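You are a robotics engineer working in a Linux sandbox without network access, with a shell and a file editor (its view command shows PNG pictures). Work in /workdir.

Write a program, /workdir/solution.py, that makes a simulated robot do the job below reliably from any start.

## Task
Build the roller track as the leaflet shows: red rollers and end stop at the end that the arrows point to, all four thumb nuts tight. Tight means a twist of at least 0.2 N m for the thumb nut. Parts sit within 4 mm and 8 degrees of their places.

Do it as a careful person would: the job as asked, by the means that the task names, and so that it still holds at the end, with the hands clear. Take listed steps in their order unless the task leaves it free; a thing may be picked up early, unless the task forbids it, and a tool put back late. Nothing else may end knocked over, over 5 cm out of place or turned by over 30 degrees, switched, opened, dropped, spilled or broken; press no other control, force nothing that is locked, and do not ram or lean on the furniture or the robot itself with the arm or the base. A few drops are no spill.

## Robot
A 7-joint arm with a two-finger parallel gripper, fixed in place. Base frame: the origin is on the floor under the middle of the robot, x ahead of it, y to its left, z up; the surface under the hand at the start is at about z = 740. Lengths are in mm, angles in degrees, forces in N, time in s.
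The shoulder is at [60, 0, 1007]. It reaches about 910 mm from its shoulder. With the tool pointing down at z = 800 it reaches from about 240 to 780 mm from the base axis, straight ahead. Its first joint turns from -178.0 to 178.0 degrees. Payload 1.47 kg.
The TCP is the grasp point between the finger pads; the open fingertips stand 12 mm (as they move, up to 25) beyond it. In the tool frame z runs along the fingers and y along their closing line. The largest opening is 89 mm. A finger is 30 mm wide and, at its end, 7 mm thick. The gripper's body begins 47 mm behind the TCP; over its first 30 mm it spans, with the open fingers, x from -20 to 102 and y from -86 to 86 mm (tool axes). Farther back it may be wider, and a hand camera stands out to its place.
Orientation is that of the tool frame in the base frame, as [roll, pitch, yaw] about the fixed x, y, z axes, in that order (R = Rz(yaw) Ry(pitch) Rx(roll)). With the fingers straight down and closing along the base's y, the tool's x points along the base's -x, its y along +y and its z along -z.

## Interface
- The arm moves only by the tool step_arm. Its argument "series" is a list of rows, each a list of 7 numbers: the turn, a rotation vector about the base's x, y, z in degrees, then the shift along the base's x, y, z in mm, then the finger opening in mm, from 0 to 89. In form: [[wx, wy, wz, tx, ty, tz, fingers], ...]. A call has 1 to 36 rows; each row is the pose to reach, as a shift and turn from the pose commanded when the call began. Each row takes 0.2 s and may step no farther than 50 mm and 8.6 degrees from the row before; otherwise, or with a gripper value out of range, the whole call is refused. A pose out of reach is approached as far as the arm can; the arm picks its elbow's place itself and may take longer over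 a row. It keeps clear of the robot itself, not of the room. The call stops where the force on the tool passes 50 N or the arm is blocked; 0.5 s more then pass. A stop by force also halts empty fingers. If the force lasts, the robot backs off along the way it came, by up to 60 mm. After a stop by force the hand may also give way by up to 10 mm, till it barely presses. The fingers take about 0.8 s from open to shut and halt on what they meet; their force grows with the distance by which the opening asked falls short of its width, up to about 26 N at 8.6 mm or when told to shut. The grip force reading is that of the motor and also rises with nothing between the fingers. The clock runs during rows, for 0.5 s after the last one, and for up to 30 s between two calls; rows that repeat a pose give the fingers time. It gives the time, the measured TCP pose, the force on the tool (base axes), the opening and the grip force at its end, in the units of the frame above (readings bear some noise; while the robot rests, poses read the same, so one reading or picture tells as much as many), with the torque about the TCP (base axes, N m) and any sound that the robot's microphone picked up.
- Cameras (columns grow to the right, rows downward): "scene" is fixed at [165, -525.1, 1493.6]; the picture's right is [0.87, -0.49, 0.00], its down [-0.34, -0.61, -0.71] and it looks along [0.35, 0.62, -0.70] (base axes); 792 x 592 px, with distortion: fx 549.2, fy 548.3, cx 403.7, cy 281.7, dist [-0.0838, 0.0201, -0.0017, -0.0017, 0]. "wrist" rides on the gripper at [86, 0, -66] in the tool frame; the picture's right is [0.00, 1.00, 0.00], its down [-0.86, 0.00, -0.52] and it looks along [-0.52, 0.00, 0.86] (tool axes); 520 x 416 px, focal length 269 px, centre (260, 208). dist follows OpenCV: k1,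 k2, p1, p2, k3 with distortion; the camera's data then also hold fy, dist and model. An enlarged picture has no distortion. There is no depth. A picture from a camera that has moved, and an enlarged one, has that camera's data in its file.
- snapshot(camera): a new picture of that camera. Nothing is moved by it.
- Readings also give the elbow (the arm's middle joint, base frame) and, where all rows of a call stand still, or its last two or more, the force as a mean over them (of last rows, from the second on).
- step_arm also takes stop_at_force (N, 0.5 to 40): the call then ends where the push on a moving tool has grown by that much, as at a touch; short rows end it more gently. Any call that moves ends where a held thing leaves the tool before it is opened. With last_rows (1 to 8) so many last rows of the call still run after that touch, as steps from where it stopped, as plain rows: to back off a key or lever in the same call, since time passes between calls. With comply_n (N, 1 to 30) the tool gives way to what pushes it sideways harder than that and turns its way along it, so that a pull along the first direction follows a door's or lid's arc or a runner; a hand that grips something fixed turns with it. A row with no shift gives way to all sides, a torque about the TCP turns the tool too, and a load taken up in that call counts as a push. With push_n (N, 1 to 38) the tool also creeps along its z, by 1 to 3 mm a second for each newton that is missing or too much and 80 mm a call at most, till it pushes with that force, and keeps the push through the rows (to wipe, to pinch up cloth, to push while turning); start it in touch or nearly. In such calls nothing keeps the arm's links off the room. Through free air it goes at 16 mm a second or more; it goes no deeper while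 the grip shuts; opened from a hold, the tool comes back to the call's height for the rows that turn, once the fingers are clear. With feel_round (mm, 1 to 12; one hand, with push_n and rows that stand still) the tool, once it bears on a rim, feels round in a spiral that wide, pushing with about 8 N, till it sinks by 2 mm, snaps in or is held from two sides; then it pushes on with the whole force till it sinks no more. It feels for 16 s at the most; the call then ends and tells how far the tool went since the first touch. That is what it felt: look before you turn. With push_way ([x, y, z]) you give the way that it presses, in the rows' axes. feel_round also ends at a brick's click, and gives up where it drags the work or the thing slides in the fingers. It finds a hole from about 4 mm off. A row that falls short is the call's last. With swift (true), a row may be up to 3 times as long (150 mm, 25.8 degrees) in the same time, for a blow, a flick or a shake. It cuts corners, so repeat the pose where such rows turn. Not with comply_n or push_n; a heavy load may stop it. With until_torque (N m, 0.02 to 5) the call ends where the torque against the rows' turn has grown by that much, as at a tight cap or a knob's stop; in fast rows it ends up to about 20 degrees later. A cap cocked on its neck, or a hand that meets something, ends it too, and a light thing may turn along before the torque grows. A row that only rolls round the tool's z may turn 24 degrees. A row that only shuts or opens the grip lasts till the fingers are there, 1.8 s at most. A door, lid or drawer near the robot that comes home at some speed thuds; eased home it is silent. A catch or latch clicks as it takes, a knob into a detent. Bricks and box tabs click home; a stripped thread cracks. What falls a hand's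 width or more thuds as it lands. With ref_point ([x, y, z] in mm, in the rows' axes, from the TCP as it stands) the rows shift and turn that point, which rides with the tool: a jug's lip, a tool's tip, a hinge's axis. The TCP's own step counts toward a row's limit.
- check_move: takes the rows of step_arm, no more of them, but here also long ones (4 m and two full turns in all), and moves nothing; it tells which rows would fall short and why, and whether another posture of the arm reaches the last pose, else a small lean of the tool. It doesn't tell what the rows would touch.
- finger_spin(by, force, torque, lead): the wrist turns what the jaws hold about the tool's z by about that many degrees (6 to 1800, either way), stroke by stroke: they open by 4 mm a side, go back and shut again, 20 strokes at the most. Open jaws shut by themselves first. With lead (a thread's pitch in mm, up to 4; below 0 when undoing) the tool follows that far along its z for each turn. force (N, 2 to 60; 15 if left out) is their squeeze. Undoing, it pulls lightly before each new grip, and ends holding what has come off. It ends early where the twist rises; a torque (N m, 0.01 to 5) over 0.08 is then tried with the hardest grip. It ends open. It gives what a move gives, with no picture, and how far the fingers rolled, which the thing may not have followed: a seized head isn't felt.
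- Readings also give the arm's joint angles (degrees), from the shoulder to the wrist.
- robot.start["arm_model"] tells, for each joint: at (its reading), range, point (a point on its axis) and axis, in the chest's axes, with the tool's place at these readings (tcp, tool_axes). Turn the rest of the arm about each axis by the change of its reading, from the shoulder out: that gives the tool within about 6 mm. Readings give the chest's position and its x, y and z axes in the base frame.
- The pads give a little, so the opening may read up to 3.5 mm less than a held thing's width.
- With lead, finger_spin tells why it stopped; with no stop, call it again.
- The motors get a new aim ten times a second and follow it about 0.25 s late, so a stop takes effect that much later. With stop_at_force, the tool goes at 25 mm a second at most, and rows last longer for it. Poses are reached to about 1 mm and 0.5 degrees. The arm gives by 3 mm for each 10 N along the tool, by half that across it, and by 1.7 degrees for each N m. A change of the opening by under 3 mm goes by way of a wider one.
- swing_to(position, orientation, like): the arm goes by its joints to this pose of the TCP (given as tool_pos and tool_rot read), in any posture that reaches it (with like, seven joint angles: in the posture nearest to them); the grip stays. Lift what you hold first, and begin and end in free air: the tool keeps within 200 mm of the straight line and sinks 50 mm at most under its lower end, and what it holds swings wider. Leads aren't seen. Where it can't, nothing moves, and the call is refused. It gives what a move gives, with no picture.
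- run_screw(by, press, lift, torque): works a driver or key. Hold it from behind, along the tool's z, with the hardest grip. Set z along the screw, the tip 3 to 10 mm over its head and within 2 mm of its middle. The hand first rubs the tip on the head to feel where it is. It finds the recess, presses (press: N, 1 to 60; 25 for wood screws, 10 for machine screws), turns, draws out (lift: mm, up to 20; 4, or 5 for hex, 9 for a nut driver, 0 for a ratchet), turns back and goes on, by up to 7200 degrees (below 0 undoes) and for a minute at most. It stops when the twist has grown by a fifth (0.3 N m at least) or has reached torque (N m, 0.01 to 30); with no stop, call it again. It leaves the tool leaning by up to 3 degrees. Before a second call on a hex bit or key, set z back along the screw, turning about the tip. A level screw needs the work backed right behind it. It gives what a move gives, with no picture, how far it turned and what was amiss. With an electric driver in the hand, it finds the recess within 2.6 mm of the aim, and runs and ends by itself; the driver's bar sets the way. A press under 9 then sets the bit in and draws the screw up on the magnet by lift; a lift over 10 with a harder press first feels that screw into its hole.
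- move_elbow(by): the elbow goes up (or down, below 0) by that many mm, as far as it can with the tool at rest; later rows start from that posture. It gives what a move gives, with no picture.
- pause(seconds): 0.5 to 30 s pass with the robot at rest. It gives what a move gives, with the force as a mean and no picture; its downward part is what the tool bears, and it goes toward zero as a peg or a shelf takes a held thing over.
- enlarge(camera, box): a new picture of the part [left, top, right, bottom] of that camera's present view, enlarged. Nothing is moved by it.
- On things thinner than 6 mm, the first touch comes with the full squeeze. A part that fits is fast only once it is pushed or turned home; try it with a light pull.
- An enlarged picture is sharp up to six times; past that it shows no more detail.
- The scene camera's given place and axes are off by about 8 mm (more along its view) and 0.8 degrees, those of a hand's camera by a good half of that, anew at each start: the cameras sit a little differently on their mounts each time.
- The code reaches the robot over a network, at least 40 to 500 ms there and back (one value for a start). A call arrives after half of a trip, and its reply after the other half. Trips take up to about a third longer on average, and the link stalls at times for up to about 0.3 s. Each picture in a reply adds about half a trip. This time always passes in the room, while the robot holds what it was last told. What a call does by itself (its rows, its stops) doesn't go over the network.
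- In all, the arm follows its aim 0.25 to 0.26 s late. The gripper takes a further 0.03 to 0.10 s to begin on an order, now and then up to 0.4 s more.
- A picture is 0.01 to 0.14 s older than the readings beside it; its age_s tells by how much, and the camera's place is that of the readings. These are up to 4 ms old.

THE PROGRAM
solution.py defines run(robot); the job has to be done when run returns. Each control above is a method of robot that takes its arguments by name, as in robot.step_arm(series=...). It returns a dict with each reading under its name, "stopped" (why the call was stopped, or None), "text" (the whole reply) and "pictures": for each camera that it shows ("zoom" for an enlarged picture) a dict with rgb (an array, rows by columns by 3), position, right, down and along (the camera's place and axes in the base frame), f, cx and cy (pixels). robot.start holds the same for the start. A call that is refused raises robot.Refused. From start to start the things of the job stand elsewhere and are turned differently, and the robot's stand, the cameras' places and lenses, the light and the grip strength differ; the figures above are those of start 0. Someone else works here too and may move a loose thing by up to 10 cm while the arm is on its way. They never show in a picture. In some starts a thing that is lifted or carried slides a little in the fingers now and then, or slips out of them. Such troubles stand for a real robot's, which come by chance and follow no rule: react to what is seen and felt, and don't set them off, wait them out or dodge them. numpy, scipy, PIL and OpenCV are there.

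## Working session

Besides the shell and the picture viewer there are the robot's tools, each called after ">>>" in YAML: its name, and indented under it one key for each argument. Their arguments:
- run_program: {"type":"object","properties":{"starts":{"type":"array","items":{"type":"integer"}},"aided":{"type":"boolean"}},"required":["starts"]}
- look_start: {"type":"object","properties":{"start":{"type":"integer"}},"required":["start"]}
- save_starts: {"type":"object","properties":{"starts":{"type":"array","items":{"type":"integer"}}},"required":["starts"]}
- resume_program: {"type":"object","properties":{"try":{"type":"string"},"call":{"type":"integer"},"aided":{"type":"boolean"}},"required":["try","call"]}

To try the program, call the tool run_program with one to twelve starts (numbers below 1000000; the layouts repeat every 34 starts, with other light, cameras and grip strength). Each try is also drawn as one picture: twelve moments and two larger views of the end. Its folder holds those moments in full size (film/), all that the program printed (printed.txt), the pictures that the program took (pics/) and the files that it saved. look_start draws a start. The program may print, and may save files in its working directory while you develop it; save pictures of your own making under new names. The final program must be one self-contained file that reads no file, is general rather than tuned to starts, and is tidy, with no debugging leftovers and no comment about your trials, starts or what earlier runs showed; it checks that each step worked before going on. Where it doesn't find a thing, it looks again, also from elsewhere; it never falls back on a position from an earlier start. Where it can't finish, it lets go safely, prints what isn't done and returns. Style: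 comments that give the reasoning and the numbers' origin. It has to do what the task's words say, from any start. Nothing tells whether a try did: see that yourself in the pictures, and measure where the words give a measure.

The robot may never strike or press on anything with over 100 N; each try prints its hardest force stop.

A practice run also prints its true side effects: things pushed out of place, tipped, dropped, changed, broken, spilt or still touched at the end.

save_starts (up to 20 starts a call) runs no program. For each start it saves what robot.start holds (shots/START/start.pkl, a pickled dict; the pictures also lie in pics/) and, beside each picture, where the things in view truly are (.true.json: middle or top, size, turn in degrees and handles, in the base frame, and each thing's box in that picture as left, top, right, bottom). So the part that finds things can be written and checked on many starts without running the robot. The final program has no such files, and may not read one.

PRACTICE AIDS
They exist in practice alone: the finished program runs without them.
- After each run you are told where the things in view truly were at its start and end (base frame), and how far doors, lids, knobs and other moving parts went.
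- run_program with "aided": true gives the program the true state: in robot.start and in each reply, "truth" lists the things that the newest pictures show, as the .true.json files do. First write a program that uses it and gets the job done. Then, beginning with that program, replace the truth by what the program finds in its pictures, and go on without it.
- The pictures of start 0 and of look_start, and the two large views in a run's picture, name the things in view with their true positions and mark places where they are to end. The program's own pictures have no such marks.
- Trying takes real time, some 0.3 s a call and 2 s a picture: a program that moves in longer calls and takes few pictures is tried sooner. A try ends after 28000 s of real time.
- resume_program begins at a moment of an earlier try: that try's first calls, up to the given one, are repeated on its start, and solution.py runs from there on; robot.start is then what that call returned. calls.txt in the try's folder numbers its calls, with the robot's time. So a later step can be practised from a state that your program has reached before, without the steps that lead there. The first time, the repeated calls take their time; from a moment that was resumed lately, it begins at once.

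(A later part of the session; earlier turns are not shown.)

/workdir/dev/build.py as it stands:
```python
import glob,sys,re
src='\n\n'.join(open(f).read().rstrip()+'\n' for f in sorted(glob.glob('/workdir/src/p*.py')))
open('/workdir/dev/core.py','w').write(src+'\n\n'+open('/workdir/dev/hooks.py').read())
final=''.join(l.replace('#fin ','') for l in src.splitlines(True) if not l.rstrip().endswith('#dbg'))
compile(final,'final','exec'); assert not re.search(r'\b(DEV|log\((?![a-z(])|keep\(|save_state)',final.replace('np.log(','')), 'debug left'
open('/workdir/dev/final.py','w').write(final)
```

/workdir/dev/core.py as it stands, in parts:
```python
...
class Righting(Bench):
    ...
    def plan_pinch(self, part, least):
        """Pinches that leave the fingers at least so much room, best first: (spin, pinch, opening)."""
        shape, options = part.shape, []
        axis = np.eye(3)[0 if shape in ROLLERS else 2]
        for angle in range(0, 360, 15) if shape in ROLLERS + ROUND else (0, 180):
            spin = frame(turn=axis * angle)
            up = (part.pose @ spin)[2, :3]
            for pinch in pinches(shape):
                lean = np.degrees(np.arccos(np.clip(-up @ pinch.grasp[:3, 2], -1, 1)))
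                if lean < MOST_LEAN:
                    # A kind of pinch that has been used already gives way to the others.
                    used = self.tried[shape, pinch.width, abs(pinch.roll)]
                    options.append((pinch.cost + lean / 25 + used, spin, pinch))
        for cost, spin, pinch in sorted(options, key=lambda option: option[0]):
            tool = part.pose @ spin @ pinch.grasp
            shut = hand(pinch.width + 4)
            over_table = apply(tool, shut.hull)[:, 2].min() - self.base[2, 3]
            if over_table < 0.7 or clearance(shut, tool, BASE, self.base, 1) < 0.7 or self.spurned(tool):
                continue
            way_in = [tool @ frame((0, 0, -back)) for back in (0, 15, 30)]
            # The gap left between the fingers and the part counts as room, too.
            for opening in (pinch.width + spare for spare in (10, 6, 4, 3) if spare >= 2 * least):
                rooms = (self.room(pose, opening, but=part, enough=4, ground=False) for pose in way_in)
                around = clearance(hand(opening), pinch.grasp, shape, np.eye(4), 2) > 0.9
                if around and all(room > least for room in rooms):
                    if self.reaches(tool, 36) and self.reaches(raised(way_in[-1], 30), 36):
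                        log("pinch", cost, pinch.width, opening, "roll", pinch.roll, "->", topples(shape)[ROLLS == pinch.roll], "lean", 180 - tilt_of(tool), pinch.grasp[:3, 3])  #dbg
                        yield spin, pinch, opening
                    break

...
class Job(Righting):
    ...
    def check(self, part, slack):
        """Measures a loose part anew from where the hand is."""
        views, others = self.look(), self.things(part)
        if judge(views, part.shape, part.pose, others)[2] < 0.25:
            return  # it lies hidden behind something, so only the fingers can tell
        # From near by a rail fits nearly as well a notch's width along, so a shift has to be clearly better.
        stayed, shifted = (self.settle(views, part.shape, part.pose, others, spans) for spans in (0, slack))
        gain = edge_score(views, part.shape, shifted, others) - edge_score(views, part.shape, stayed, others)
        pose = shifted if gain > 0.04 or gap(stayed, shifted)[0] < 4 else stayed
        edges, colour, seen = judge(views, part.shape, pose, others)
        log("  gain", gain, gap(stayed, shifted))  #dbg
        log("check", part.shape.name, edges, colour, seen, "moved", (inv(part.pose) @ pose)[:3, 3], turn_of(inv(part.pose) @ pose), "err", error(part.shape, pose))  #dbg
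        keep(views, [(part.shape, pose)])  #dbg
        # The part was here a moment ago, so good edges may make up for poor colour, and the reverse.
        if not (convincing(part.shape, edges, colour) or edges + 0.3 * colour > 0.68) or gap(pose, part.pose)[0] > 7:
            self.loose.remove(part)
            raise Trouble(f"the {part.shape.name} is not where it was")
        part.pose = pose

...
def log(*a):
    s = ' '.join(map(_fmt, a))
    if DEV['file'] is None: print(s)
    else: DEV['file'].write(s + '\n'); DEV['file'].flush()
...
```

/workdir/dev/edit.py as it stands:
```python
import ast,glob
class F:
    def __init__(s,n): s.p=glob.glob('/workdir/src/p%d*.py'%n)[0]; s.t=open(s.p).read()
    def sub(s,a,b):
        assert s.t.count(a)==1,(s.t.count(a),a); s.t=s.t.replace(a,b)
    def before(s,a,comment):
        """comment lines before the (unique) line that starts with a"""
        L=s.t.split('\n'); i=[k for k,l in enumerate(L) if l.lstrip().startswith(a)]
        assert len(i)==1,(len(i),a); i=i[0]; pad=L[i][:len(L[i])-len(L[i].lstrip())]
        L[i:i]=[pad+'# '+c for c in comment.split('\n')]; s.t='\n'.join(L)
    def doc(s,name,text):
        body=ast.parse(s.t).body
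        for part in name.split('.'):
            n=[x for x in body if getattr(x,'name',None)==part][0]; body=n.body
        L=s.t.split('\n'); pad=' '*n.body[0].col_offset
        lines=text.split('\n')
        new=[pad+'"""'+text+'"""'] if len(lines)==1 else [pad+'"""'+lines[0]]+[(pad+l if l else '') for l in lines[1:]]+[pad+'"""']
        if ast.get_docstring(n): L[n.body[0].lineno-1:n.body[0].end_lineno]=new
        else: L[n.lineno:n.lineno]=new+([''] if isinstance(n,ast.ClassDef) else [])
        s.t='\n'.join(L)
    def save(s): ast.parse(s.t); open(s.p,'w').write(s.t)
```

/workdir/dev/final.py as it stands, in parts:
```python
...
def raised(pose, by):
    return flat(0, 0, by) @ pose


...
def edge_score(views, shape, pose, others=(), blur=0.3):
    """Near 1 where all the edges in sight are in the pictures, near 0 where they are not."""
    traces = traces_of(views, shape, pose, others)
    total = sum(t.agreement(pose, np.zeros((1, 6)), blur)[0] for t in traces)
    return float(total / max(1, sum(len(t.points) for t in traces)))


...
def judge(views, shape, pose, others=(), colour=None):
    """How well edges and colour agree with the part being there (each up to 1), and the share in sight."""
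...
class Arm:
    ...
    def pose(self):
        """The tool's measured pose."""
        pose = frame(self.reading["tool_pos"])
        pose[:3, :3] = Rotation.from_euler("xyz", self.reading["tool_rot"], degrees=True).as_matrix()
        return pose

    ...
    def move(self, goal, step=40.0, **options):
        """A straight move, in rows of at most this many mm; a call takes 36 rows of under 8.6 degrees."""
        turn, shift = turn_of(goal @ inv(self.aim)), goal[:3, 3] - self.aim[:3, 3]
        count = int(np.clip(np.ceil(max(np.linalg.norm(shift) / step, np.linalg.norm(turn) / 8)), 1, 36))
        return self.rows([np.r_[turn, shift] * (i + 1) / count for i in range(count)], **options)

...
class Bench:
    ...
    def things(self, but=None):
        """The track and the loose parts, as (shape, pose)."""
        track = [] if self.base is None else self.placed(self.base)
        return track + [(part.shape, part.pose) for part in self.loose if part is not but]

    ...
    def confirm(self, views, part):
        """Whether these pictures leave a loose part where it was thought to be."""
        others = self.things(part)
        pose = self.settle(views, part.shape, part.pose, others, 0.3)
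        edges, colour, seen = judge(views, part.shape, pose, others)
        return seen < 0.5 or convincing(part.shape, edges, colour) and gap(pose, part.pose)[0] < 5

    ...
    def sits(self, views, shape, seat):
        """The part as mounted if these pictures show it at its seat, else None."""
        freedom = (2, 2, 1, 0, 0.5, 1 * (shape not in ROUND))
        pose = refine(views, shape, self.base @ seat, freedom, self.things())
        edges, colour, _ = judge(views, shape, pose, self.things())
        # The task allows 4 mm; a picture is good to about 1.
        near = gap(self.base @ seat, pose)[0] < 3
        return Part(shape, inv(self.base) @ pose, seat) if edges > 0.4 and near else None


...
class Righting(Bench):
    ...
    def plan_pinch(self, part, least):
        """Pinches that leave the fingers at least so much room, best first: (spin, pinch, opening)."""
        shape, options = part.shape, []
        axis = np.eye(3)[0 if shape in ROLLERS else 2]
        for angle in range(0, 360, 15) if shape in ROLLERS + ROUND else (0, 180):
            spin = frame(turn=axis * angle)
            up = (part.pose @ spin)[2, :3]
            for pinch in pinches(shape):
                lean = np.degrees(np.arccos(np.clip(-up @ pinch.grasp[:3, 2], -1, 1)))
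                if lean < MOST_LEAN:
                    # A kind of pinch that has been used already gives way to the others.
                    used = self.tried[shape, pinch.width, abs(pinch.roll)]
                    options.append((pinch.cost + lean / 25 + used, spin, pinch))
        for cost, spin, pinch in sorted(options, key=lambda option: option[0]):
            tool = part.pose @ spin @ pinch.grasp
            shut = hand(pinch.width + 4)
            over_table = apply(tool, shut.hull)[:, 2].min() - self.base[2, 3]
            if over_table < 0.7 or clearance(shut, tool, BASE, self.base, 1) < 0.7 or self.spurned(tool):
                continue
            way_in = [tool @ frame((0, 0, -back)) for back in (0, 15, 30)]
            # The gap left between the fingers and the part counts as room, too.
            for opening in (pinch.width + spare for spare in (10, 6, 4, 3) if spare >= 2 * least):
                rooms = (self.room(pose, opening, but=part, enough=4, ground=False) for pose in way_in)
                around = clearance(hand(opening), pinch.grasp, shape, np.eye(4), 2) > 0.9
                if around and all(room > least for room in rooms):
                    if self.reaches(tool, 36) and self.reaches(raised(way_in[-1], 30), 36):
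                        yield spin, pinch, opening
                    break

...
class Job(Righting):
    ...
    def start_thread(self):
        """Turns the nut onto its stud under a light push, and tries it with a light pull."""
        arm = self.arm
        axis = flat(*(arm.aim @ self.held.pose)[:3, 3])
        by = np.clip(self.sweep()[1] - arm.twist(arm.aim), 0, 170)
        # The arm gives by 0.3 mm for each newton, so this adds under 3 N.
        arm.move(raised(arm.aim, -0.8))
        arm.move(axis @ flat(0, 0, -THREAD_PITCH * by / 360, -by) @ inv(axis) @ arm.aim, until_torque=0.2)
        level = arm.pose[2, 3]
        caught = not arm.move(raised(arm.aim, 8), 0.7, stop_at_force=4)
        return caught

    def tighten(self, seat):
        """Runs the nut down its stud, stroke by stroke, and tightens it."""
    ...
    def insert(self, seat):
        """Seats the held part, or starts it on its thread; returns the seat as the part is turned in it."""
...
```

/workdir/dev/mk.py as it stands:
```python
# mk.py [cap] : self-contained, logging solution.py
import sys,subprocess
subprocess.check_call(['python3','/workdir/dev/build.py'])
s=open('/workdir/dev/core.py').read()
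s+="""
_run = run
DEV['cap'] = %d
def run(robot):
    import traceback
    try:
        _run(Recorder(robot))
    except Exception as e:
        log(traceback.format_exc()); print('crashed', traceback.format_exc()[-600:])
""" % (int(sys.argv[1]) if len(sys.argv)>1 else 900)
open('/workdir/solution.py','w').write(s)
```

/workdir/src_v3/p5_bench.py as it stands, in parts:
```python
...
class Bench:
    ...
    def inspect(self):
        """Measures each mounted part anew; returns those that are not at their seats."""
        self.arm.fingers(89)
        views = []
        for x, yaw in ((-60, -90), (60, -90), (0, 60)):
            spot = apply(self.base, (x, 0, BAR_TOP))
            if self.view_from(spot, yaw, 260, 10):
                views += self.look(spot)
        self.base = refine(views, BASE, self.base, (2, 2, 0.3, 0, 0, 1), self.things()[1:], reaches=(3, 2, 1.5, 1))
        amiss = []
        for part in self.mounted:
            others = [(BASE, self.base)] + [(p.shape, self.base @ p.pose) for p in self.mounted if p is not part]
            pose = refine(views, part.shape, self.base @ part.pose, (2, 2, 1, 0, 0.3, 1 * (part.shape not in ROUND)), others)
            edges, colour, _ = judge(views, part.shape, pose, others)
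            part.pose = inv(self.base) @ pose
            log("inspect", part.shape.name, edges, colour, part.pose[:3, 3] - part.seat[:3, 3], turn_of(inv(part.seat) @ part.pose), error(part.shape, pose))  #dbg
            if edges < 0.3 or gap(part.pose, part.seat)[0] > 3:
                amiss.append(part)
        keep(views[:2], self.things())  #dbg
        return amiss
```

```bash
cd /workdir && python3 - <<'E'
import sys; sys.path.insert(0,'dev')
from edit import F
f=F(5); f.sub('''        edges, colour, _ = judge(views, shape, pose, self.things())
        log("seated", shape.name, edges, colour,''','''        edges = edge_score(views, shape, pose, self.things())
        log("seated", shape.name, edges,'''); f.save()
f=F(6); f.sub("for cost, spin, pinch in sorted(options","for _, spin, pinch in sorted(options"); f.sub('log("pinch", cost,','log("pinch", _,'); f.save()
f=F(7); f.sub("edges, colour, seen = judge(views, part.shape, pose, others)","edges, colour, _ = judge(views, part.shape, pose, others)")
f.sub('edges, colour, seen, "moved"','edges, colour, _, "moved"')
f.sub("        level = arm.pose[2, 3]\n        caught = not arm.move(raised(arm.aim, 8), 0.7, stop_at_force=4)\n        log(\"thread\", by, caught, arm.pose[2, 3] - level)  #dbg\n        return caught\n",
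      "        return not arm.move(raised(arm.aim, 8), 0.7, stop_at_force=4)\n")
f.sub('"""Turns the nut onto its stud under a light push, and tries it with a light pull."""','"""Turns the nut onto its stud under a light push; tells whether it then holds against a light pull."""')
f.save()
E
python3 dev/build.py && cp dev/final.py solution.py && cp solution.py dev/final_v1.py && python3 -c "import solution" && rm -rf __pycache__
```

```text
(no output)
```

>>> run_program:
  starts: [20,21,22,23,24,25,26,27,28,29]
  aided: false

```text
start 20: the program ran to its end; ended at 847 s after 485 calls; force stops 0; side effects: none; picture: runs/039_start20/film.png
truly, at the start (base frame, mm): track base middle [678.0, 22.0, 772.0], turned -93.0 degrees; notched rail middle [597.0, 279.0, 755.0], turned 1.0 degrees; guide bar middle [629.0, 365.0, 753.0], turned -1.0 degrees; notched rail middle [614.0, 321.0, 755.0], turned 1.0 degrees; guide bar middle [628.0, 432.0, 753.0], turned 179.0 degrees; plain roller middle [493.0, -326.0, 759.0], turned 16.0 degrees; plain roller middle [533.0, -314.0, 759.0], turned 16.0 degrees; plain roller middle [614.0, -291.0, 759.0], turned 16.0 degrees; plain roller middle [654.0, -279.0, 759.0], turned 16.0 degrees; plain roller middle [734.0, -255.0, 759.0], turned 16.0 degrees; plain roller middle [775.0, -243.0, 759.0], turned 16.0 degrees; brake roller middle [573.0, -303.0, 759.0], turned 16.0 degrees; brake roller middle [694.0, -267.0, 759.0], turned 16.0 degrees; end stop middle [451.0, -70.0, 750.0], turned -174.0 degrees; sensor bridge middle [520.0, -70.0, 765.0], turned -8.0 degrees; tray sensor middle [536.0, 45.0, 755.0], turned -68.0 degrees
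truly, at the end (base frame, mm): track base middle [678.0, 22.0, 772.0], turned -94.0 degrees; notched rail middle [725.0, 19.0, 765.0], turned -94.0 degrees; guide bar middle [724.0, 19.0, 793.0], turned -94.0 degrees; notched rail middle [631.0, 25.0, 765.0], turned -94.0 degrees; guide bar middle [630.0, 25.0, 793.0], turned 87.0 degrees; plain roller middle [685.0, 141.0, 771.0], turned -93.0 degrees; plain roller middle [683.0, 107.0, 771.0], turned 87.0 degrees; plain roller middle [681.0, 73.0, 771.0], turned 87.0 degrees; plain roller middle [678.0, 39.0, 771.0], turned 87.0 degrees; plain roller middle [676.0, 5.0, 771.0], turned 87.0 degrees; plain roller middle [674.0, -29.0, 771.0], turned 87.0 degrees; brake roller middle [669.0, -96.0, 771.0], turned 87.0 degrees; brake roller middle [672.0, -63.0, 771.0], turned 87.0 degrees; end stop middle [669.0, -126.0, 806.0], turned 86.0 degrees; sensor bridge middle [687.0, 170.0, 821.0], turned 86.0 degrees; tray sensor middle [687.0, 171.0, 850.0], turned -57.0 degrees
The roller track is built.

start 21: the program ran to its end; ended at 804 s after 481 calls; force stops 0; side effects: none; picture: runs/039_start21/film.png
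truly, at the start (base frame, mm): track base middle [687.0, 57.0, 772.0], turned -91.0 degrees; notched rail middle [603.0, 273.0, 755.0], turned -4.0 degrees; guide bar middle [564.0, 379.0, 753.0], turned 6.0 degrees; notched rail middle [600.0, 319.0, 755.0], turned 0.0 degrees; guide bar middle [612.0, 447.0, 753.0], turned 5.0 degrees; plain roller middle [489.0, -273.0, 759.0], turned -6.0 degrees; plain roller middle [531.0, -278.0, 759.0], turned -6.0 degrees; plain roller middle [615.0, -286.0, 759.0], turned -6.0 degrees; plain roller middle [656.0, -291.0, 759.0], turned -6.0 degrees; plain roller middle [740.0, -300.0, 759.0], turned -6.0 degrees; plain roller middle [782.0, -304.0, 759.0], turned -6.0 degrees; brake roller middle [573.0, -282.0, 759.0], turned -6.0 degrees; brake roller middle [698.0, -295.0, 759.0], turned -6.0 degrees; end stop middle [426.0, -177.0, 750.0], turned -173.0 degrees; sensor bridge middle [540.0, -117.0, 765.0], turned 163.0 degrees; tray sensor middle [629.0, -145.0, 755.0], turned -147.0 degrees
truly, at the end (base frame, mm): track base middle [687.0, 57.0, 772.0], turned -91.0 degrees; notched rail middle [734.0, 56.0, 765.0], turned -91.0 degrees; guide bar middle [733.0, 56.0, 793.0], turned -91.0 degrees; notched rail middle [640.0, 57.0, 765.0], turned -91.0 degrees; guide bar middle [639.0, 57.0, 793.0], turned -91.0 degrees; plain roller middle [688.0, 176.0, 771.0], turned -91.0 degrees; plain roller middle [687.0, 142.0, 771.0], turned 89.0 degrees; plain roller middle [688.0, 108.0, 771.0], turned 89.0 degrees; plain roller middle [687.0, 74.0, 771.0], turned 89.0 degrees; plain roller middle [687.0, 40.0, 771.0], turned 89.0 degrees; plain roller middle [686.0, 6.0, 771.0], turned 89.0 degrees; brake roller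 middle [686.0, -62.0, 771.0], turned 89.0 degrees; brake roller middle [686.0, -28.0, 771.0], turned 89.0 degrees; end stop middle [685.0, -92.0, 806.0], turned 89.0 degrees; sensor bridge middle [688.0, 205.0, 821.0], turned -91.0 degrees; tray sensor middle [688.0, 205.0, 850.0], turned -117.0 degrees
The roller track is built.

start 22: the program ran to its end; ended at 865 s after 479 calls; force stops 0; side effects: none; picture: runs/039_start22/film.png
truly, at the start (base frame, mm): track base middle [610.0, -60.0, 772.0], turned -82.0 degrees; notched rail middle [572.0, 215.0, 755.0], turned 3.0 degrees; guide bar middle [527.0, 278.0, 753.0], turned -1.0 degrees; notched rail middle [579.0, 364.0, 755.0], turned 4.0 degrees; guide bar middle [550.0, 317.0, 753.0], turned 0.0 degrees; plain roller middle [476.0, -343.0, 759.0], turned 1.0 degrees; plain roller middle [518.0, -342.0, 759.0], turned 1.0 degrees; plain roller middle [602.0, -341.0, 759.0], turned 1.0 degrees; plain roller middle [644.0, -340.0, 759.0], turned 1.0 degrees; plain roller middle [728.0, -339.0, 759.0], turned 1.0 degrees; plain roller middle [770.0, -338.0, 759.0], turned 1.0 degrees; brake roller middle [560.0, -341.0, 759.0], turned 1.0 degrees; brake roller middle [686.0, -340.0, 759.0], turned 1.0 degrees; end stop middle [405.0, -167.0, 750.0], turned 174.0 degrees; sensor bridge middle [478.0, -199.0, 765.0], turned -4.0 degrees; tray sensor middle [464.0, -98.0, 755.0], turned -94.0 degrees
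truly, at the end (base frame, mm): track base middle [610.0, -60.0, 772.0], turned -82.0 degrees; notched rail middle [657.0, -53.0, 765.0], turned -82.0 degrees; guide bar middle [656.0, -53.0, 793.0], turned -82.0 degrees; notched rail middle [563.0, -66.0, 765.0], turned -82.0 degrees; guide bar middle [563.0, -67.0, 793.0], turned -82.0 degrees; plain roller middle [592.0, 58.0, 771.0], turned -82.0 degrees; plain roller middle [597.0, 25.0, 771.0], turned 98.0 degrees; plain roller middle [601.0, -9.0, 771.0], turned 98.0 degrees; plain roller middle [606.0, -43.0, 771.0], turned 98.0 degrees; plain roller middle [612.0, -76.0, 771.0], turned 98.0 degrees; plain roller middle [617.0, -110.0, 771.0], turned 99.0 degrees; brake roller middle [626.0, -178.0, 771.0], turned 98.0 degrees; brake roller middle [622.0, -144.0, 771.0], turned 98.0 degrees; end stop middle [630.0, -207.0, 806.0], turned 98.0 degrees; sensor bridge middle [589.0, 87.0, 821.0], turned -82.0 degrees; tray sensor middle [589.0, 87.0, 850.0], turned -71.0 degrees
The roller track is built.

start 23: the program ran to its end; ended at 878 s after 514 calls; force stops 0; side effects: none; picture: runs/039_start23/film.png
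truly, at the start (base frame, mm): track base middle [663.0, 27.0, 772.0], turned -104.0 degrees; notched rail middle [604.0, 284.0, 755.0], turned 1.0 degrees; guide bar middle [598.0, 352.0, 753.0], turned 7.0 degrees; notched rail middle [640.0, 463.0, 755.0], turned -2.0 degrees; guide bar middle [594.0, 414.0, 753.0], turned 1.0 degrees; plain roller middle [486.0, -257.0, 759.0], turned -1.0 degrees; plain roller middle [528.0, -258.0, 759.0], turned -1.0 degrees; plain roller middle [612.0, -258.0, 759.0], turned -1.0 degrees; plain roller middle [654.0, -259.0, 759.0], turned -1.0 degrees; plain roller middle [738.0, -260.0, 759.0], turned -1.0 degrees; plain roller middle [780.0, -260.0, 759.0], turned -1.0 degrees; brake roller middle [570.0, -258.0, 759.0], turned -1.0 degrees; brake roller middle [696.0, -259.0, 759.0], turned -1.0 degrees; end stop middle [437.0, -50.0, 750.0], turned 42.0 degrees; sensor bridge middle [513.0, -75.0, 765.0], turned 0.0 degrees; tray sensor middle [421.0, 78.0, 755.0], turned -35.0 degrees
truly, at the end (base frame, mm): track base middle [663.0, 27.0, 772.0], turned -104.0 degrees; notched rail middle [709.0, 15.0, 765.0], turned -104.0 degrees; guide bar middle [708.0, 15.0, 793.0], turned -104.0 degrees; notched rail middle [617.0, 39.0, 765.0], turned -105.0 degrees; guide bar middle [617.0, 39.0, 793.0], turned -104.0 degrees; plain roller middle [693.0, 142.0, 771.0], turned 76.0 degrees; plain roller middle [683.0, 110.0, 771.0], turned 76.0 degrees; plain roller middle [675.0, 76.0, 771.0], turned 76.0 degrees; plain roller middle [666.0, 45.0, 771.0], turned 76.0 degrees; plain roller middle [658.0, 11.0, 771.0], turned 76.0 degrees; plain roller middle [649.0, -22.0, 771.0], turned 76.0 degrees; brake roller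 middle [633.0, -88.0, 771.0], turned 76.0 degrees; brake roller middle [640.0, -55.0, 771.0], turned 76.0 degrees; end stop middle [626.0, -117.0, 806.0], turned -104.0 degrees; sensor bridge middle [698.0, 171.0, 821.0], turned 76.0 degrees; tray sensor middle [698.0, 171.0, 850.0], turned -34.0 degrees
The roller track is built.

start 24: the program ran to its end; ended at 808 s after 486 calls; force stops 0; side effects: none; picture: runs/039_start24/film.png
truly, at the start (base frame, mm): track base middle [649.0, 4.0, 772.0], turned 90.0 degrees; notched rail middle [521.0, 222.0, 755.0], turned -2.0 degrees; guide bar middle [543.0, 327.0, 753.0], turned 3.0 degrees; notched rail middle [592.0, 275.0, 755.0], turned -3.0 degrees; guide bar middle [521.0, 396.0, 753.0], turned 6.0 degrees; plain roller middle [450.0, -301.0, 759.0], turned -5.0 degrees; plain roller middle [492.0, -305.0, 759.0], turned -5.0 degrees; plain roller middle [575.0, -312.0, 759.0], turned -5.0 degrees; plain roller middle [617.0, -316.0, 759.0], turned -5.0 degrees; plain roller middle [701.0, -323.0, 759.0], turned -5.0 degrees; plain roller middle [743.0, -326.0, 759.0], turned -5.0 degrees; brake roller middle [534.0, -309.0, 759.0], turned -5.0 degrees; brake roller middle [659.0, -319.0, 759.0], turned -5.0 degrees; end stop middle [373.0, -169.0, 750.0], turned 7.0 degrees; sensor bridge middle [467.0, -156.0, 765.0], turned -148.0 degrees; tray sensor middle [504.0, 33.0, 755.0], turned 170.0 degrees
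truly, at the end (base frame, mm): track base middle [648.0, 4.0, 772.0], turned 90.0 degrees; notched rail middle [695.0, 3.0, 765.0], turned -90.0 degrees; guide bar middle [694.0, 3.0, 793.0], turned -90.0 degrees; notched rail middle [602.0, 3.0, 765.0], turned -90.0 degrees; guide bar middle [600.0, 3.0, 793.0], turned -90.0 degrees; plain roller middle [648.0, -117.0, 771.0], turned -90.0 degrees; plain roller middle [648.0, -83.0, 771.0], turned 90.0 degrees; plain roller middle [647.0, -49.0, 771.0], turned 90.0 degrees; plain roller middle [648.0, -14.0, 771.0], turned 90.0 degrees; plain roller middle [648.0, 20.0, 771.0], turned 90.0 degrees; plain roller middle [649.0, 53.0, 771.0], turned 90.0 degrees; brake roller middle [649.0, 122.0, 771.0], turned 90.0 degrees; brake roller middle [648.0, 87.0, 771.0], turned 90.0 degrees; end stop middle [647.0, 151.0, 806.0], turned 90.0 degrees; sensor bridge middle [648.0, -146.0, 821.0], turned -90.0 degrees; tray sensor middle [648.0, -146.0, 850.0], turned 155.0 degrees
The roller track is built.

start 25: the program ran to its end; ended at 872 s after 510 calls; force stops 0; side effects: none; picture: runs/039_start25/film.png
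truly, at the start (base frame, mm): track base middle [645.0, 76.0, 772.0], turned 83.0 degrees; notched rail middle [608.0, 301.0, 755.0], turned 6.0 degrees; guide bar middle [619.0, 421.0, 753.0], turned 1.0 degrees; notched rail middle [613.0, 367.0, 755.0], turned -5.0 degrees; guide bar middle [613.0, 502.0, 753.0], turned 1.0 degrees; plain roller middle [501.0, -252.0, 759.0], turned 6.0 degrees; plain roller middle [543.0, -247.0, 759.0], turned 6.0 degrees; plain roller middle [627.0, -238.0, 759.0], turned 6.0 degrees; plain roller middle [668.0, -233.0, 759.0], turned 6.0 degrees; plain roller middle [752.0, -224.0, 759.0], turned 6.0 degrees; plain roller middle [794.0, -220.0, 759.0], turned 6.0 degrees; brake roller middle [585.0, -242.0, 759.0], turned 6.0 degrees; brake roller middle [710.0, -229.0, 759.0], turned 6.0 degrees; end stop middle [435.0, -65.0, 750.0], turned -148.0 degrees; sensor bridge middle [513.0, -25.0, 765.0], turned 0.0 degrees; tray sensor middle [492.0, 132.0, 755.0], turned -54.0 degrees
truly, at the end (base frame, mm): track base middle [645.0, 76.0, 772.0], turned 83.0 degrees; notched rail middle [692.0, 70.0, 765.0], turned -97.0 degrees; guide bar middle [691.0, 70.0, 793.0], turned -97.0 degrees; notched rail middle [598.0, 82.0, 765.0], turned -97.0 degrees; guide bar middle [598.0, 82.0, 793.0], turned -97.0 degrees; plain roller middle [631.0, -42.0, 771.0], turned 83.0 degrees; plain roller middle [634.0, -8.0, 771.0], turned 83.0 degrees; plain roller middle [638.0, 26.0, 771.0], turned 83.0 degrees; plain roller middle [642.0, 59.0, 771.0], turned 83.0 degrees; plain roller middle [647.0, 93.0, 771.0], turned 83.0 degrees; plain roller middle [651.0, 126.0, 771.0], turned 83.0 degrees; brake roller middle [660.0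, 195.0, 771.0], turned 83.0 degrees; brake roller middle [655.0, 160.0, 771.0], turned 83.0 degrees; end stop middle [663.0, 223.0, 806.0], turned -97.0 degrees; sensor bridge middle [627.0, -71.0, 821.0], turned -97.0 degrees; tray sensor middle [627.0, -71.0, 850.0], turned -61.0 degrees
The roller track is built.

start 26: the program ran to its end; ended at 1059 s after 574 calls; force stops 0; side effects: none; picture: runs/039_start26/film.png
truly, at the start (base frame, mm): track base middle [573.0, 102.0, 772.0], turned -84.0 degrees; notched rail middle [509.0, 307.0, 755.0], turned 0.0 degrees; guide bar middle [500.0, 417.0, 753.0], turned 2.0 degrees; notched rail middle [504.0, 362.0, 755.0], turned 175.0 degrees; guide bar middle [464.0, 473.0, 753.0], turned -3.0 degrees; plain roller middle [444.0, -194.0, 759.0], turned -15.0 degrees; plain roller middle [484.0, -205.0, 759.0], turned -15.0 degrees; plain roller middle [566.0, -226.0, 759.0], turned -15.0 degrees; plain roller middle [606.0, -237.0, 759.0], turned -15.0 degrees; plain roller middle [687.0, -259.0, 759.0], turned -15.0 degrees; plain roller middle [728.0, -270.0, 759.0], turned -15.0 degrees; brake roller middle [525.0, -216.0, 759.0], turned -15.0 degrees; brake roller middle [647.0, -248.0, 759.0], turned -15.0 degrees; end stop middle [334.0, 123.0, 750.0], turned 43.0 degrees; sensor bridge middle [435.0, -22.0, 765.0], turned -11.0 degrees; tray sensor middle [312.0, 330.0, 755.0], turned -171.0 degrees
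truly, at the end (base frame, mm): track base middle [573.0, 102.0, 772.0], turned -84.0 degrees; notched rail middle [620.0, 107.0, 765.0], turned -84.0 degrees; guide bar middle [619.0, 106.0, 793.0], turned -84.0 degrees; notched rail middle [526.0, 97.0, 765.0], turned 96.0 degrees; guide bar middle [525.0, 97.0, 793.0], turned -84.0 degrees; plain roller middle [561.0, 221.0, 771.0], turned 96.0 degrees; plain roller middle [565.0, 187.0, 771.0], turned -84.0 degrees; plain roller middle [567.0, 153.0, 771.0], turned 96.0 degrees; plain roller middle [571.0, 120.0, 771.0], turned 96.0 degrees; plain roller middle [575.0, 86.0, 771.0], turned 96.0 degrees; plain roller middle [578.0, 51.0, 771.0], turned 96.0 degrees; brake roller middle [585.0, -17.0, 771.0], turned 96.0 degrees; brake roller middle [582.0, 17.0, 771.0], turned 96.0 degrees; end stop middle [588.0, -46.0, 806.0], turned -84.0 degrees; sensor bridge middle [558.0, 249.0, 821.0], turned 96.0 degrees; tray sensor middle [558.0, 250.0, 850.0], turned -166.0 degrees
The roller track is built.

start 27: the program ran to its end; ended at 798 s after 484 calls; force stops 0; side effects: none; picture: runs/039_start27/film.png
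truly, at the start (base frame, mm): track base middle [589.0, 69.0, 772.0], turned -92.0 degrees; notched rail middle [570.0, 291.0, 755.0], turned 4.0 degrees; guide bar middle [582.0, 396.0, 753.0], turned 0.0 degrees; notched rail middle [563.0, 349.0, 755.0], turned 176.0 degrees; guide bar middle [580.0, 465.0, 753.0], turned -10.0 degrees; plain roller middle [385.0, -230.0, 759.0], turned 4.0 degrees; plain roller middle [427.0, -227.0, 759.0], turned 4.0 degrees; plain roller middle [511.0, -222.0, 759.0], turned 4.0 degrees; plain roller middle [553.0, -219.0, 759.0], turned 4.0 degrees; plain roller middle [637.0, -214.0, 759.0], turned 4.0 degrees; plain roller middle [679.0, -211.0, 759.0], turned 4.0 degrees; brake roller middle [469.0, -225.0, 759.0], turned 4.0 degrees; brake roller middle [595.0, -217.0, 759.0], turned 4.0 degrees; end stop middle [394.0, -47.0, 750.0], turned 12.0 degrees; sensor bridge middle [470.0, 7.0, 765.0], turned -4.0 degrees; tray sensor middle [402.0, 86.0, 755.0], turned -122.0 degrees
truly, at the end (base frame, mm): track base middle [588.0, 69.0, 772.0], turned -92.0 degrees; notched rail middle [635.0, 68.0, 765.0], turned -92.0 degrees; guide bar middle [634.0, 67.0, 793.0], turned -92.0 degrees; notched rail middle [542.0, 71.0, 765.0], turned 88.0 degrees; guide bar middle [540.0, 70.0, 793.0], turned -92.0 degrees; plain roller middle [591.0, 189.0, 771.0], turned 88.0 degrees; plain roller middle [590.0, 154.0, 771.0], turned 88.0 degrees; plain roller middle [589.0, 121.0, 771.0], turned 88.0 degrees; plain roller middle [588.0, 87.0, 771.0], turned 88.0 degrees; plain roller middle [587.0, 53.0, 771.0], turned 88.0 degrees; plain roller middle [586.0, 19.0, 771.0], turned 88.0 degrees; brake roller middle [584.0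, -49.0, 771.0], turned -92.0 degrees; brake roller middle [586.0, -16.0, 771.0], turned 88.0 degrees; end stop middle [583.0, -80.0, 806.0], turned -92.0 degrees; sensor bridge middle [591.0, 217.0, 821.0], turned 88.0 degrees; tray sensor middle [591.0, 217.0, 850.0], turned -108.0 degrees
The roller track is built.

start 28: the program ran to its end; ended at 1319 s after 699 calls; force stops 0; side effects: none; picture: runs/039_start28/film.png
truly, at the start (base frame, mm): track base middle [760.0, 63.0, 772.0], turned -81.0 degrees; notched rail middle [691.0, 275.0, 755.0], turned 0.0 degrees; guide bar middle [671.0, 376.0, 753.0], turned 2.0 degrees; notched rail middle [691.0, 329.0, 755.0], turned 1.0 degrees; guide bar middle [727.0, 423.0, 753.0], turned -3.0 degrees; plain roller middle [533.0, -262.0, 759.0], turned 6.0 degrees; plain roller middle [575.0, -258.0, 759.0], turned 6.0 degrees; plain roller middle [659.0, -249.0, 759.0], turned 6.0 degrees; plain roller middle [700.0, -245.0, 759.0], turned 6.0 degrees; plain roller middle [784.0, -237.0, 759.0], turned 6.0 degrees; plain roller middle [826.0, -232.0, 759.0], turned 6.0 degrees; brake roller middle [617.0, -253.0, 759.0], turned 6.0 degrees; brake roller middle [742.0, -241.0, 759.0], turned 6.0 degrees; end stop middle [540.0, -74.0, 750.0], turned 142.0 degrees; sensor bridge middle [621.0, -57.0, 765.0], turned -4.0 degrees; tray sensor middle [601.0, 41.0, 755.0], turned 81.0 degrees
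truly, at the end (base frame, mm): track base middle [755.0, 63.0, 772.0], turned -81.0 degrees; notched rail middle [709.0, 57.0, 765.0], turned -81.0 degrees; guide bar middle [671.0, 376.0, 753.0], turned 2.0 degrees; notched rail middle [751.0, 120.0, 765.0], turned 99.0 degrees; guide bar middle [727.0, 423.0, 753.0], turned -3.0 degrees; plain roller middle [533.0, -262.0, 759.0], turned 6.0 degrees; plain roller middle [575.0, -258.0, 759.0], turned 6.0 degrees; plain roller middle [659.0, -249.0, 759.0], turned 6.0 degrees; plain roller middle [700.0, -245.0, 759.0], turned 6.0 degrees; plain roller middle [784.0, -237.0, 759.0], turned 6.0 degrees; plain roller middle [826.0, -232.0, 759.0], turned 6.0 degrees; brake roller middle [617.0, -253.0, 759.0], turned 6.0 degrees; brake roller middle [742.0, -241.0, 759.0], turned 6.0 degrees; end stop middle [540.0, -74.0, 750.0], turned 142.0 degrees; sensor bridge middle [621.0, -57.0, 765.0], turned -4.0 degrees; tray sensor middle [601.0, 41.0, 755.0], turned 81.0 degrees
Not finished: a part does not come upright. Not mounted: 1 x notched rail, 2 x guide bar, 2 x red roller, 6 x plain roller, 1 x end stop, 1 x sensor bridge, 1 x tray sensor, 4 x thumb nut.

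start 29: the program ran to its end; ended at 917 s after 509 calls; force stops 0; side effects: none; picture: runs/039_start29/film.png
truly, at the start (base frame, mm): track base middle [635.0, 69.0, 772.0], turned -86.0 degrees; notched rail middle [578.0, 275.0, 755.0], turned -2.0 degrees; guide bar middle [608.0, 371.0, 753.0], turned 1.0 degrees; notched rail middle [572.0, 333.0, 755.0], turned 0.0 degrees; guide bar middle [637.0, 423.0, 753.0], turned 3.0 degrees; plain roller middle [444.0, -263.0, 759.0], turned 7.0 degrees; plain roller middle [485.0, -258.0, 759.0], turned 7.0 degrees; plain roller middle [569.0, -248.0, 759.0], turned 7.0 degrees; plain roller middle [610.0, -243.0, 759.0], turned 7.0 degrees; plain roller middle [694.0, -233.0, 759.0], turned 7.0 degrees; plain roller middle [736.0, -227.0, 759.0], turned 7.0 degrees; brake roller middle [527.0, -253.0, 759.0], turned 7.0 degrees; brake roller middle [652.0, -238.0, 759.0], turned 7.0 degrees; end stop middle [420.0, -85.0, 750.0], turned 162.0 degrees; sensor bridge middle [491.0, -80.0, 765.0], turned -4.0 degrees; tray sensor middle [478.0, 23.0, 755.0], turned -47.0 degrees
truly, at the end (base frame, mm): track base middle [634.0, 69.0, 772.0], turned -86.0 degrees; notched rail middle [681.0, 72.0, 765.0], turned -85.0 degrees; guide bar middle [680.0, 72.0, 793.0], turned -86.0 degrees; notched rail middle [587.0, 65.0, 765.0], turned -86.0 degrees; guide bar middle [586.0, 65.0, 793.0], turned -86.0 degrees; plain roller middle [626.0, 187.0, 771.0], turned 94.0 degrees; plain roller middle [627.0, 154.0, 771.0], turned 94.0 degrees; plain roller middle [629.0, 120.0, 771.0], turned 94.0 degrees; plain roller middle [633.0, 86.0, 771.0], turned 95.0 degrees; plain roller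 middle [636.0, 52.0, 771.0], turned 95.0 degrees; plain roller middle [638.0, 18.0, 771.0], turned 95.0 degrees; brake roller middle [642.0, -50.0, 771.0], turned 95.0 degrees; brake roller middle [641.0, -17.0, 771.0], turned 95.0 degrees; end stop middle [646.0, -79.0, 806.0], turned -86.0 degrees; sensor bridge middle [621.0, 216.0, 821.0], turned -86.0 degrees; tray sensor middle [621.0, 217.0, 850.0], turned -43.0 degrees
The roller track is built.
```

View /workdir/runs/039_start28/film.png

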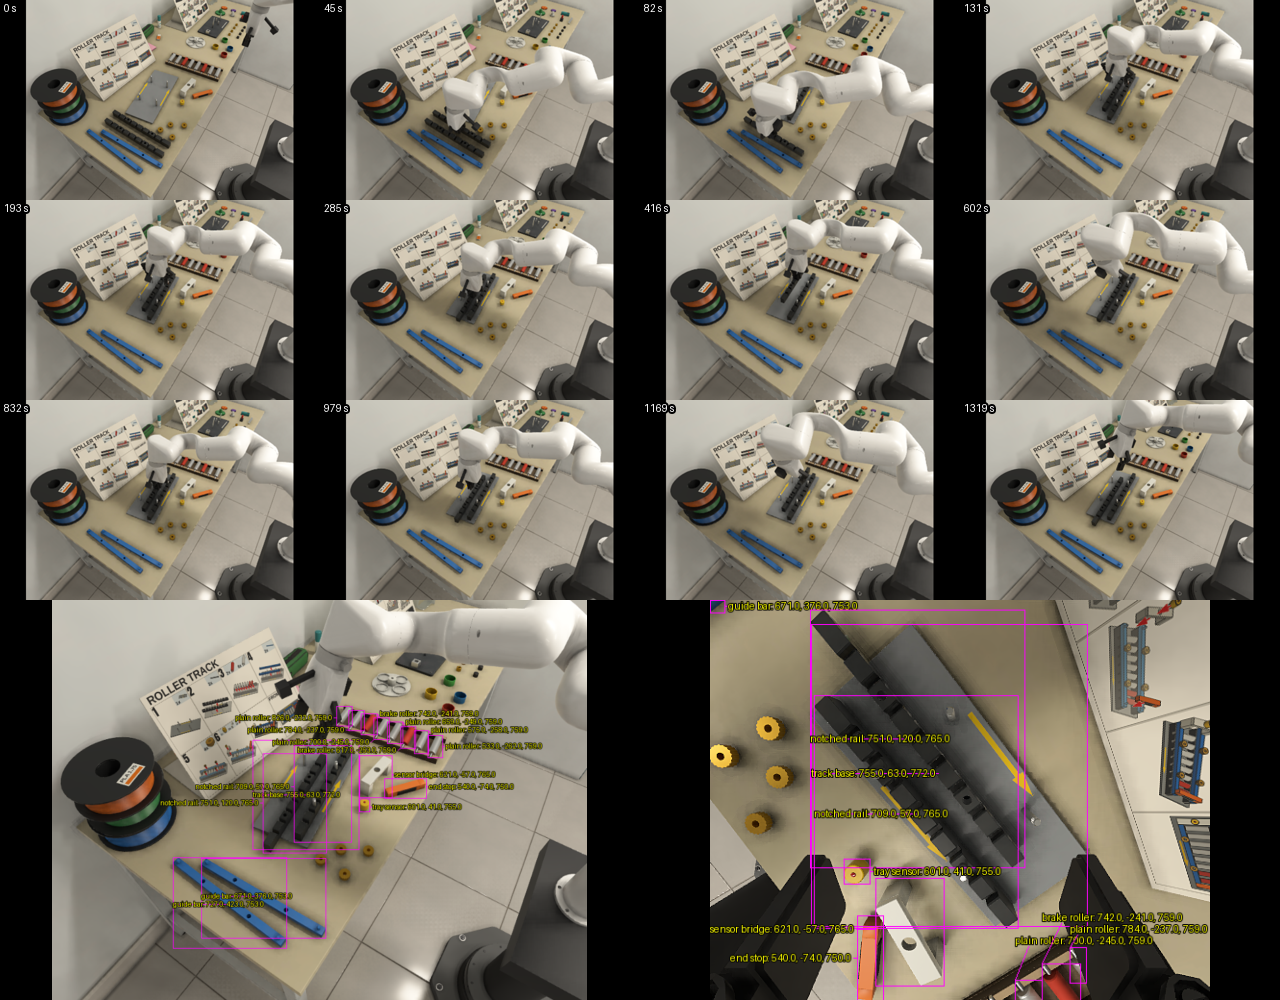

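```bash
cd /workdir; ls runs/039_start28 runs/039_start28/film; ls runs/039_start28/pics | wc -l;  ls runs/039_start28/pics | head -50 | tr '\n' ' '; sed -n 20,110p runs/039_start28/calls.txt | cut -c1-110 | paste - - - | column -t -s$'\t' | cut -c1-200
```

```text
runs/039_start28:
calls.txt
film
film.png
pics
printed.txt
solution.py

runs/039_start28/film:
00_0s.png
01_45s.png
02_82s.png
03_131s.png
04_193s.png
05_285s.png
06_416s.png
07_602s.png
08_832s.png
09_979s.png
10_1169s.png
11_1319s.png
586
000_scene.json 000_scene.png 000_wrist.json 000_wrist.png 002_wrist.json 002_wrist.png 005_wrist.json 005_wrist.png 008_wrist.json 008_wrist.png 010_wrist.json 010_wrist.png 011_zoom.json 011_zoom.png 014_wrist.json 014_wrist.png 015_zoom.json 015_zoom.png 017_wrist.json 017_wrist.png 018_zoom.json 018_zoom.png 021_wrist.json 021_wrist.png 022_zoom.json 022_zoom.png 024_wrist.json 024_wrist.png 025_zoom.json 025_zoom.png 028_wrist.json 028_wrist.png 030_wrist.json 030_wrist.png 038_wrist.json 038_wrist.png 040_wrist.json 040_wrist.png 052_wrist.json 052_wrist.png 058_wrist.json 058_wrist.png 076_wrist.json 076_wrist.png 077_zoom.json 077_zoom.png 080_wrist.json 080_wrist.png 081_zoom.json 081_zoom.png bash: column: command not found
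```

```bash
cd /workdir && python3 dev/mk.py 62; sed -n 60,146p src/p1*.py
```

```text
def tilt_of(pose):
    """The angle between the pose's z and the vertical."""
    return np.degrees(np.arccos(np.clip(pose[2, 2], -1, 1)))


def raised(pose, by):
    return flat(0, 0, by) @ pose


def gap(a, b):
    """Distance (mm) and angle (degrees) between two poses."""
    return np.linalg.norm(a[:3, 3] - b[:3, 3]), np.linalg.norm(turn_of(inv(a) @ b))


DOWN = frame(turn=(180, 0, 0))  # the tool with its fingers straight down
# The hand camera in the tool's frame, from the robot's data: it looks inward, at the fingers.
CAMERA_PITCH = 31.15
MOUNT = frame((86.3, 0, -66.35), (0, -CAMERA_PITCH, 0)) @ frame(turn=(0, 0, 90))


class Kinematics:
    """The robot's own model of its arm: tells what is in reach, and where a swing passes."""

    def __init__(self, start):
        model = start["arm_model"]
        chest = np.eye(4)
        chest[:3, :3] = np.array(start["chest axes"]).T
        chest[:3, 3] = start["chest position"]
        self.at = np.array(model["at"])
        self.range = np.array(model["range"])
        self.points = apply(chest, model["point"])
        axes = np.array(model["axis"]) @ chest[:3, :3].T
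        self.axes = axes / np.linalg.norm(axes, axis=1)[:, None]
        self.tool = np.eye(4)
        self.tool[:3, :3] = Rotation.from_matrix(chest[:3, :3] @ np.array(model["tool_axes"]).T).as_matrix()
        self.tool[:3, 3] = apply(chest, model["tcp"])
        self.shoulder = self.points[1]

    def forward(self, joints):
        """The tool's pose, and each joint's axis and a point on it."""
        turns = Rotation.from_rotvec(self.axes * (joints - self.at)[:, None], degrees=True).as_matrix()
        R, t = np.eye(3), np.zeros(3)
        axes, points = np.empty((7, 3)), np.empty((7, 3))
        for i, (turn, point) in enumerate(zip(turns, self.points)):
            axes[i], points[i] = R @ self.axes[i], R @ point + t
            R = R @ turn
            t = points[i] - R @ point
        pose = np.eye(4)
        pose[:3, :3], pose[:3, 3] = R @ self.tool[:3, :3], R @ self.tool[:3, 3] + t
        return pose, axes, points

    def way(self, a, b, step):
        """Tool poses from one posture to another, the joints turning by at most so many degrees."""
        return [self.forward(joints)[0] for joints in np.linspace(a, b, int(np.abs(b - a).max() / step) + 2)]

    def posture(self, pose, stretch=42.0):
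        """Joint angles for a tool pose with the elbow up, or None if there are none.

        Stretch is the least bend of the elbow: near full stretch the arm falls short of its aim. The
        third joint stays at zero, which makes the answer unique, and each joint keeps 12 degrees
        from its stops. The solver weighs a radian as 200 mm, about the hand's length.
        """
        x, y = pose[:2, 3] - self.shoulder[:2]
        bearing = np.degrees(np.arctan2(y, x))
        joints = np.array([bearing, 15, 0, 95, 0, 70, (bearing - yaw_of(pose) + 180) % 360 - 180])
        used = [0, 1, 3, 4, 5, 6]
        for _ in range(40):
            now, axes, points = self.forward(joints)
            error = np.r_[pose[:3, 3] - now[:3, 3], 200 * np.radians(turn_of(pose @ inv(now)))]
            if np.abs(error).max() < 0.2:
                joints[6] = (joints[6] + 180) % 360 - 180
                inside = (joints > self.range[:, 0] + 12) & (joints < self.range[:, 1] - 12)
                return joints if inside.all() and joints[3] >= stretch else None
            J = np.c_[np.cross(axes, now[:3, 3] - points), 200 * axes].T[:, used]
            step = np.degrees(np.linalg.solve(J.T @ J + 25 * np.eye(6), J.T @ error))
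            joints[used] += step * min(1, 25 / np.abs(step).max())
            if joints[3] < stretch - 14:
                return None
        return None


def aimed(point, yaw, distance, slant):
    """Tool pose whose camera looks at a point, slant degrees off the vertical."""
    tool = flat(*point, yaw) @ frame(turn=(0, slant - CAMERA_PITCH, 0)) @ DOWN
    return tool @ frame(turn=turn_of(MOUNT)) @ frame((0, 0, -distance)) @ inv(MOUNT)
```

>>> resume_program:
  try: "039_start28"
  call: 0

```text
refused: call: 1 to 699 in that try
```

>>> resume_program:
  try: "039_start28"
  call: 1

```text
start 28: the program ran to its end; ended at 106 s after 63 calls; force stops 0; side effects: none; picture: runs/040_start28/film.png
truly, at the start (base frame, mm): track base middle [760.0, 63.0, 772.0], turned -81.0 degrees; notched rail middle [691.0, 275.0, 755.0], turned 0.0 degrees; guide bar middle [671.0, 376.0, 753.0], turned 2.0 degrees; notched rail middle [691.0, 329.0, 755.0], turned 1.0 degrees; guide bar middle [727.0, 423.0, 753.0], turned -3.0 degrees; plain roller middle [533.0, -262.0, 759.0], turned 6.0 degrees; plain roller middle [575.0, -258.0, 759.0], turned 6.0 degrees; plain roller middle [659.0, -249.0, 759.0], turned 6.0 degrees; plain roller middle [700.0, -245.0, 759.0], turned 6.0 degrees; plain roller middle [784.0, -237.0, 759.0], turned 6.0 degrees; plain roller middle [826.0, -232.0, 759.0], turned 6.0 degrees; brake roller middle [617.0, -253.0, 759.0], turned 6.0 degrees; brake roller middle [742.0, -241.0, 759.0], turned 6.0 degrees; end stop middle [540.0, -74.0, 750.0], turned 142.0 degrees; sensor bridge middle [621.0, -57.0, 765.0], turned -4.0 degrees; tray sensor middle [601.0, 41.0, 755.0], turned 81.0 degrees
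truly, at the end (base frame, mm): track base middle [756.0, 63.0, 772.0], turned -81.0 degrees; notched rail middle [710.0, 56.0, 765.0], turned -81.0 degrees; guide bar middle [671.0, 376.0, 753.0], turned 2.0 degrees; notched rail middle [763.0, 263.0, 755.0], turned 1.0 degrees; guide bar middle [727.0, 423.0, 753.0], turned -3.0 degrees; plain roller middle [533.0, -262.0, 759.0], turned 6.0 degrees; plain roller middle [575.0, -258.0, 759.0], turned 6.0 degrees; plain roller middle [659.0, -249.0, 759.0], turned 6.0 degrees; plain roller middle [700.0, -245.0, 759.0], turned 6.0 degrees; plain roller middle [784.0, -237.0, 759.0], turned 6.0 degrees; plain roller middle [826.0, -232.0, 759.0], turned 6.0 degrees; brake roller middle [617.0, -253.0, 759.0], turned 6.0 degrees; brake roller middle [742.0, -241.0, 759.0], turned 6.0 degrees; end stop middle [540.0, -74.0, 750.0], turned 142.0 degrees; sensor bridge middle [621.0, -57.0, 765.0], turned -4.0 degrees; tray sensor middle [601.0, 41.0, 755.0], turned 81.0 degrees
Not finished: call cap. Not mounted: 1 x notched rail, 2 x guide bar, 2 x red roller, 6 x plain roller, 1 x end stop, 1 x sensor bridge, 1 x tray sensor, 4 x thumb nut.
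```

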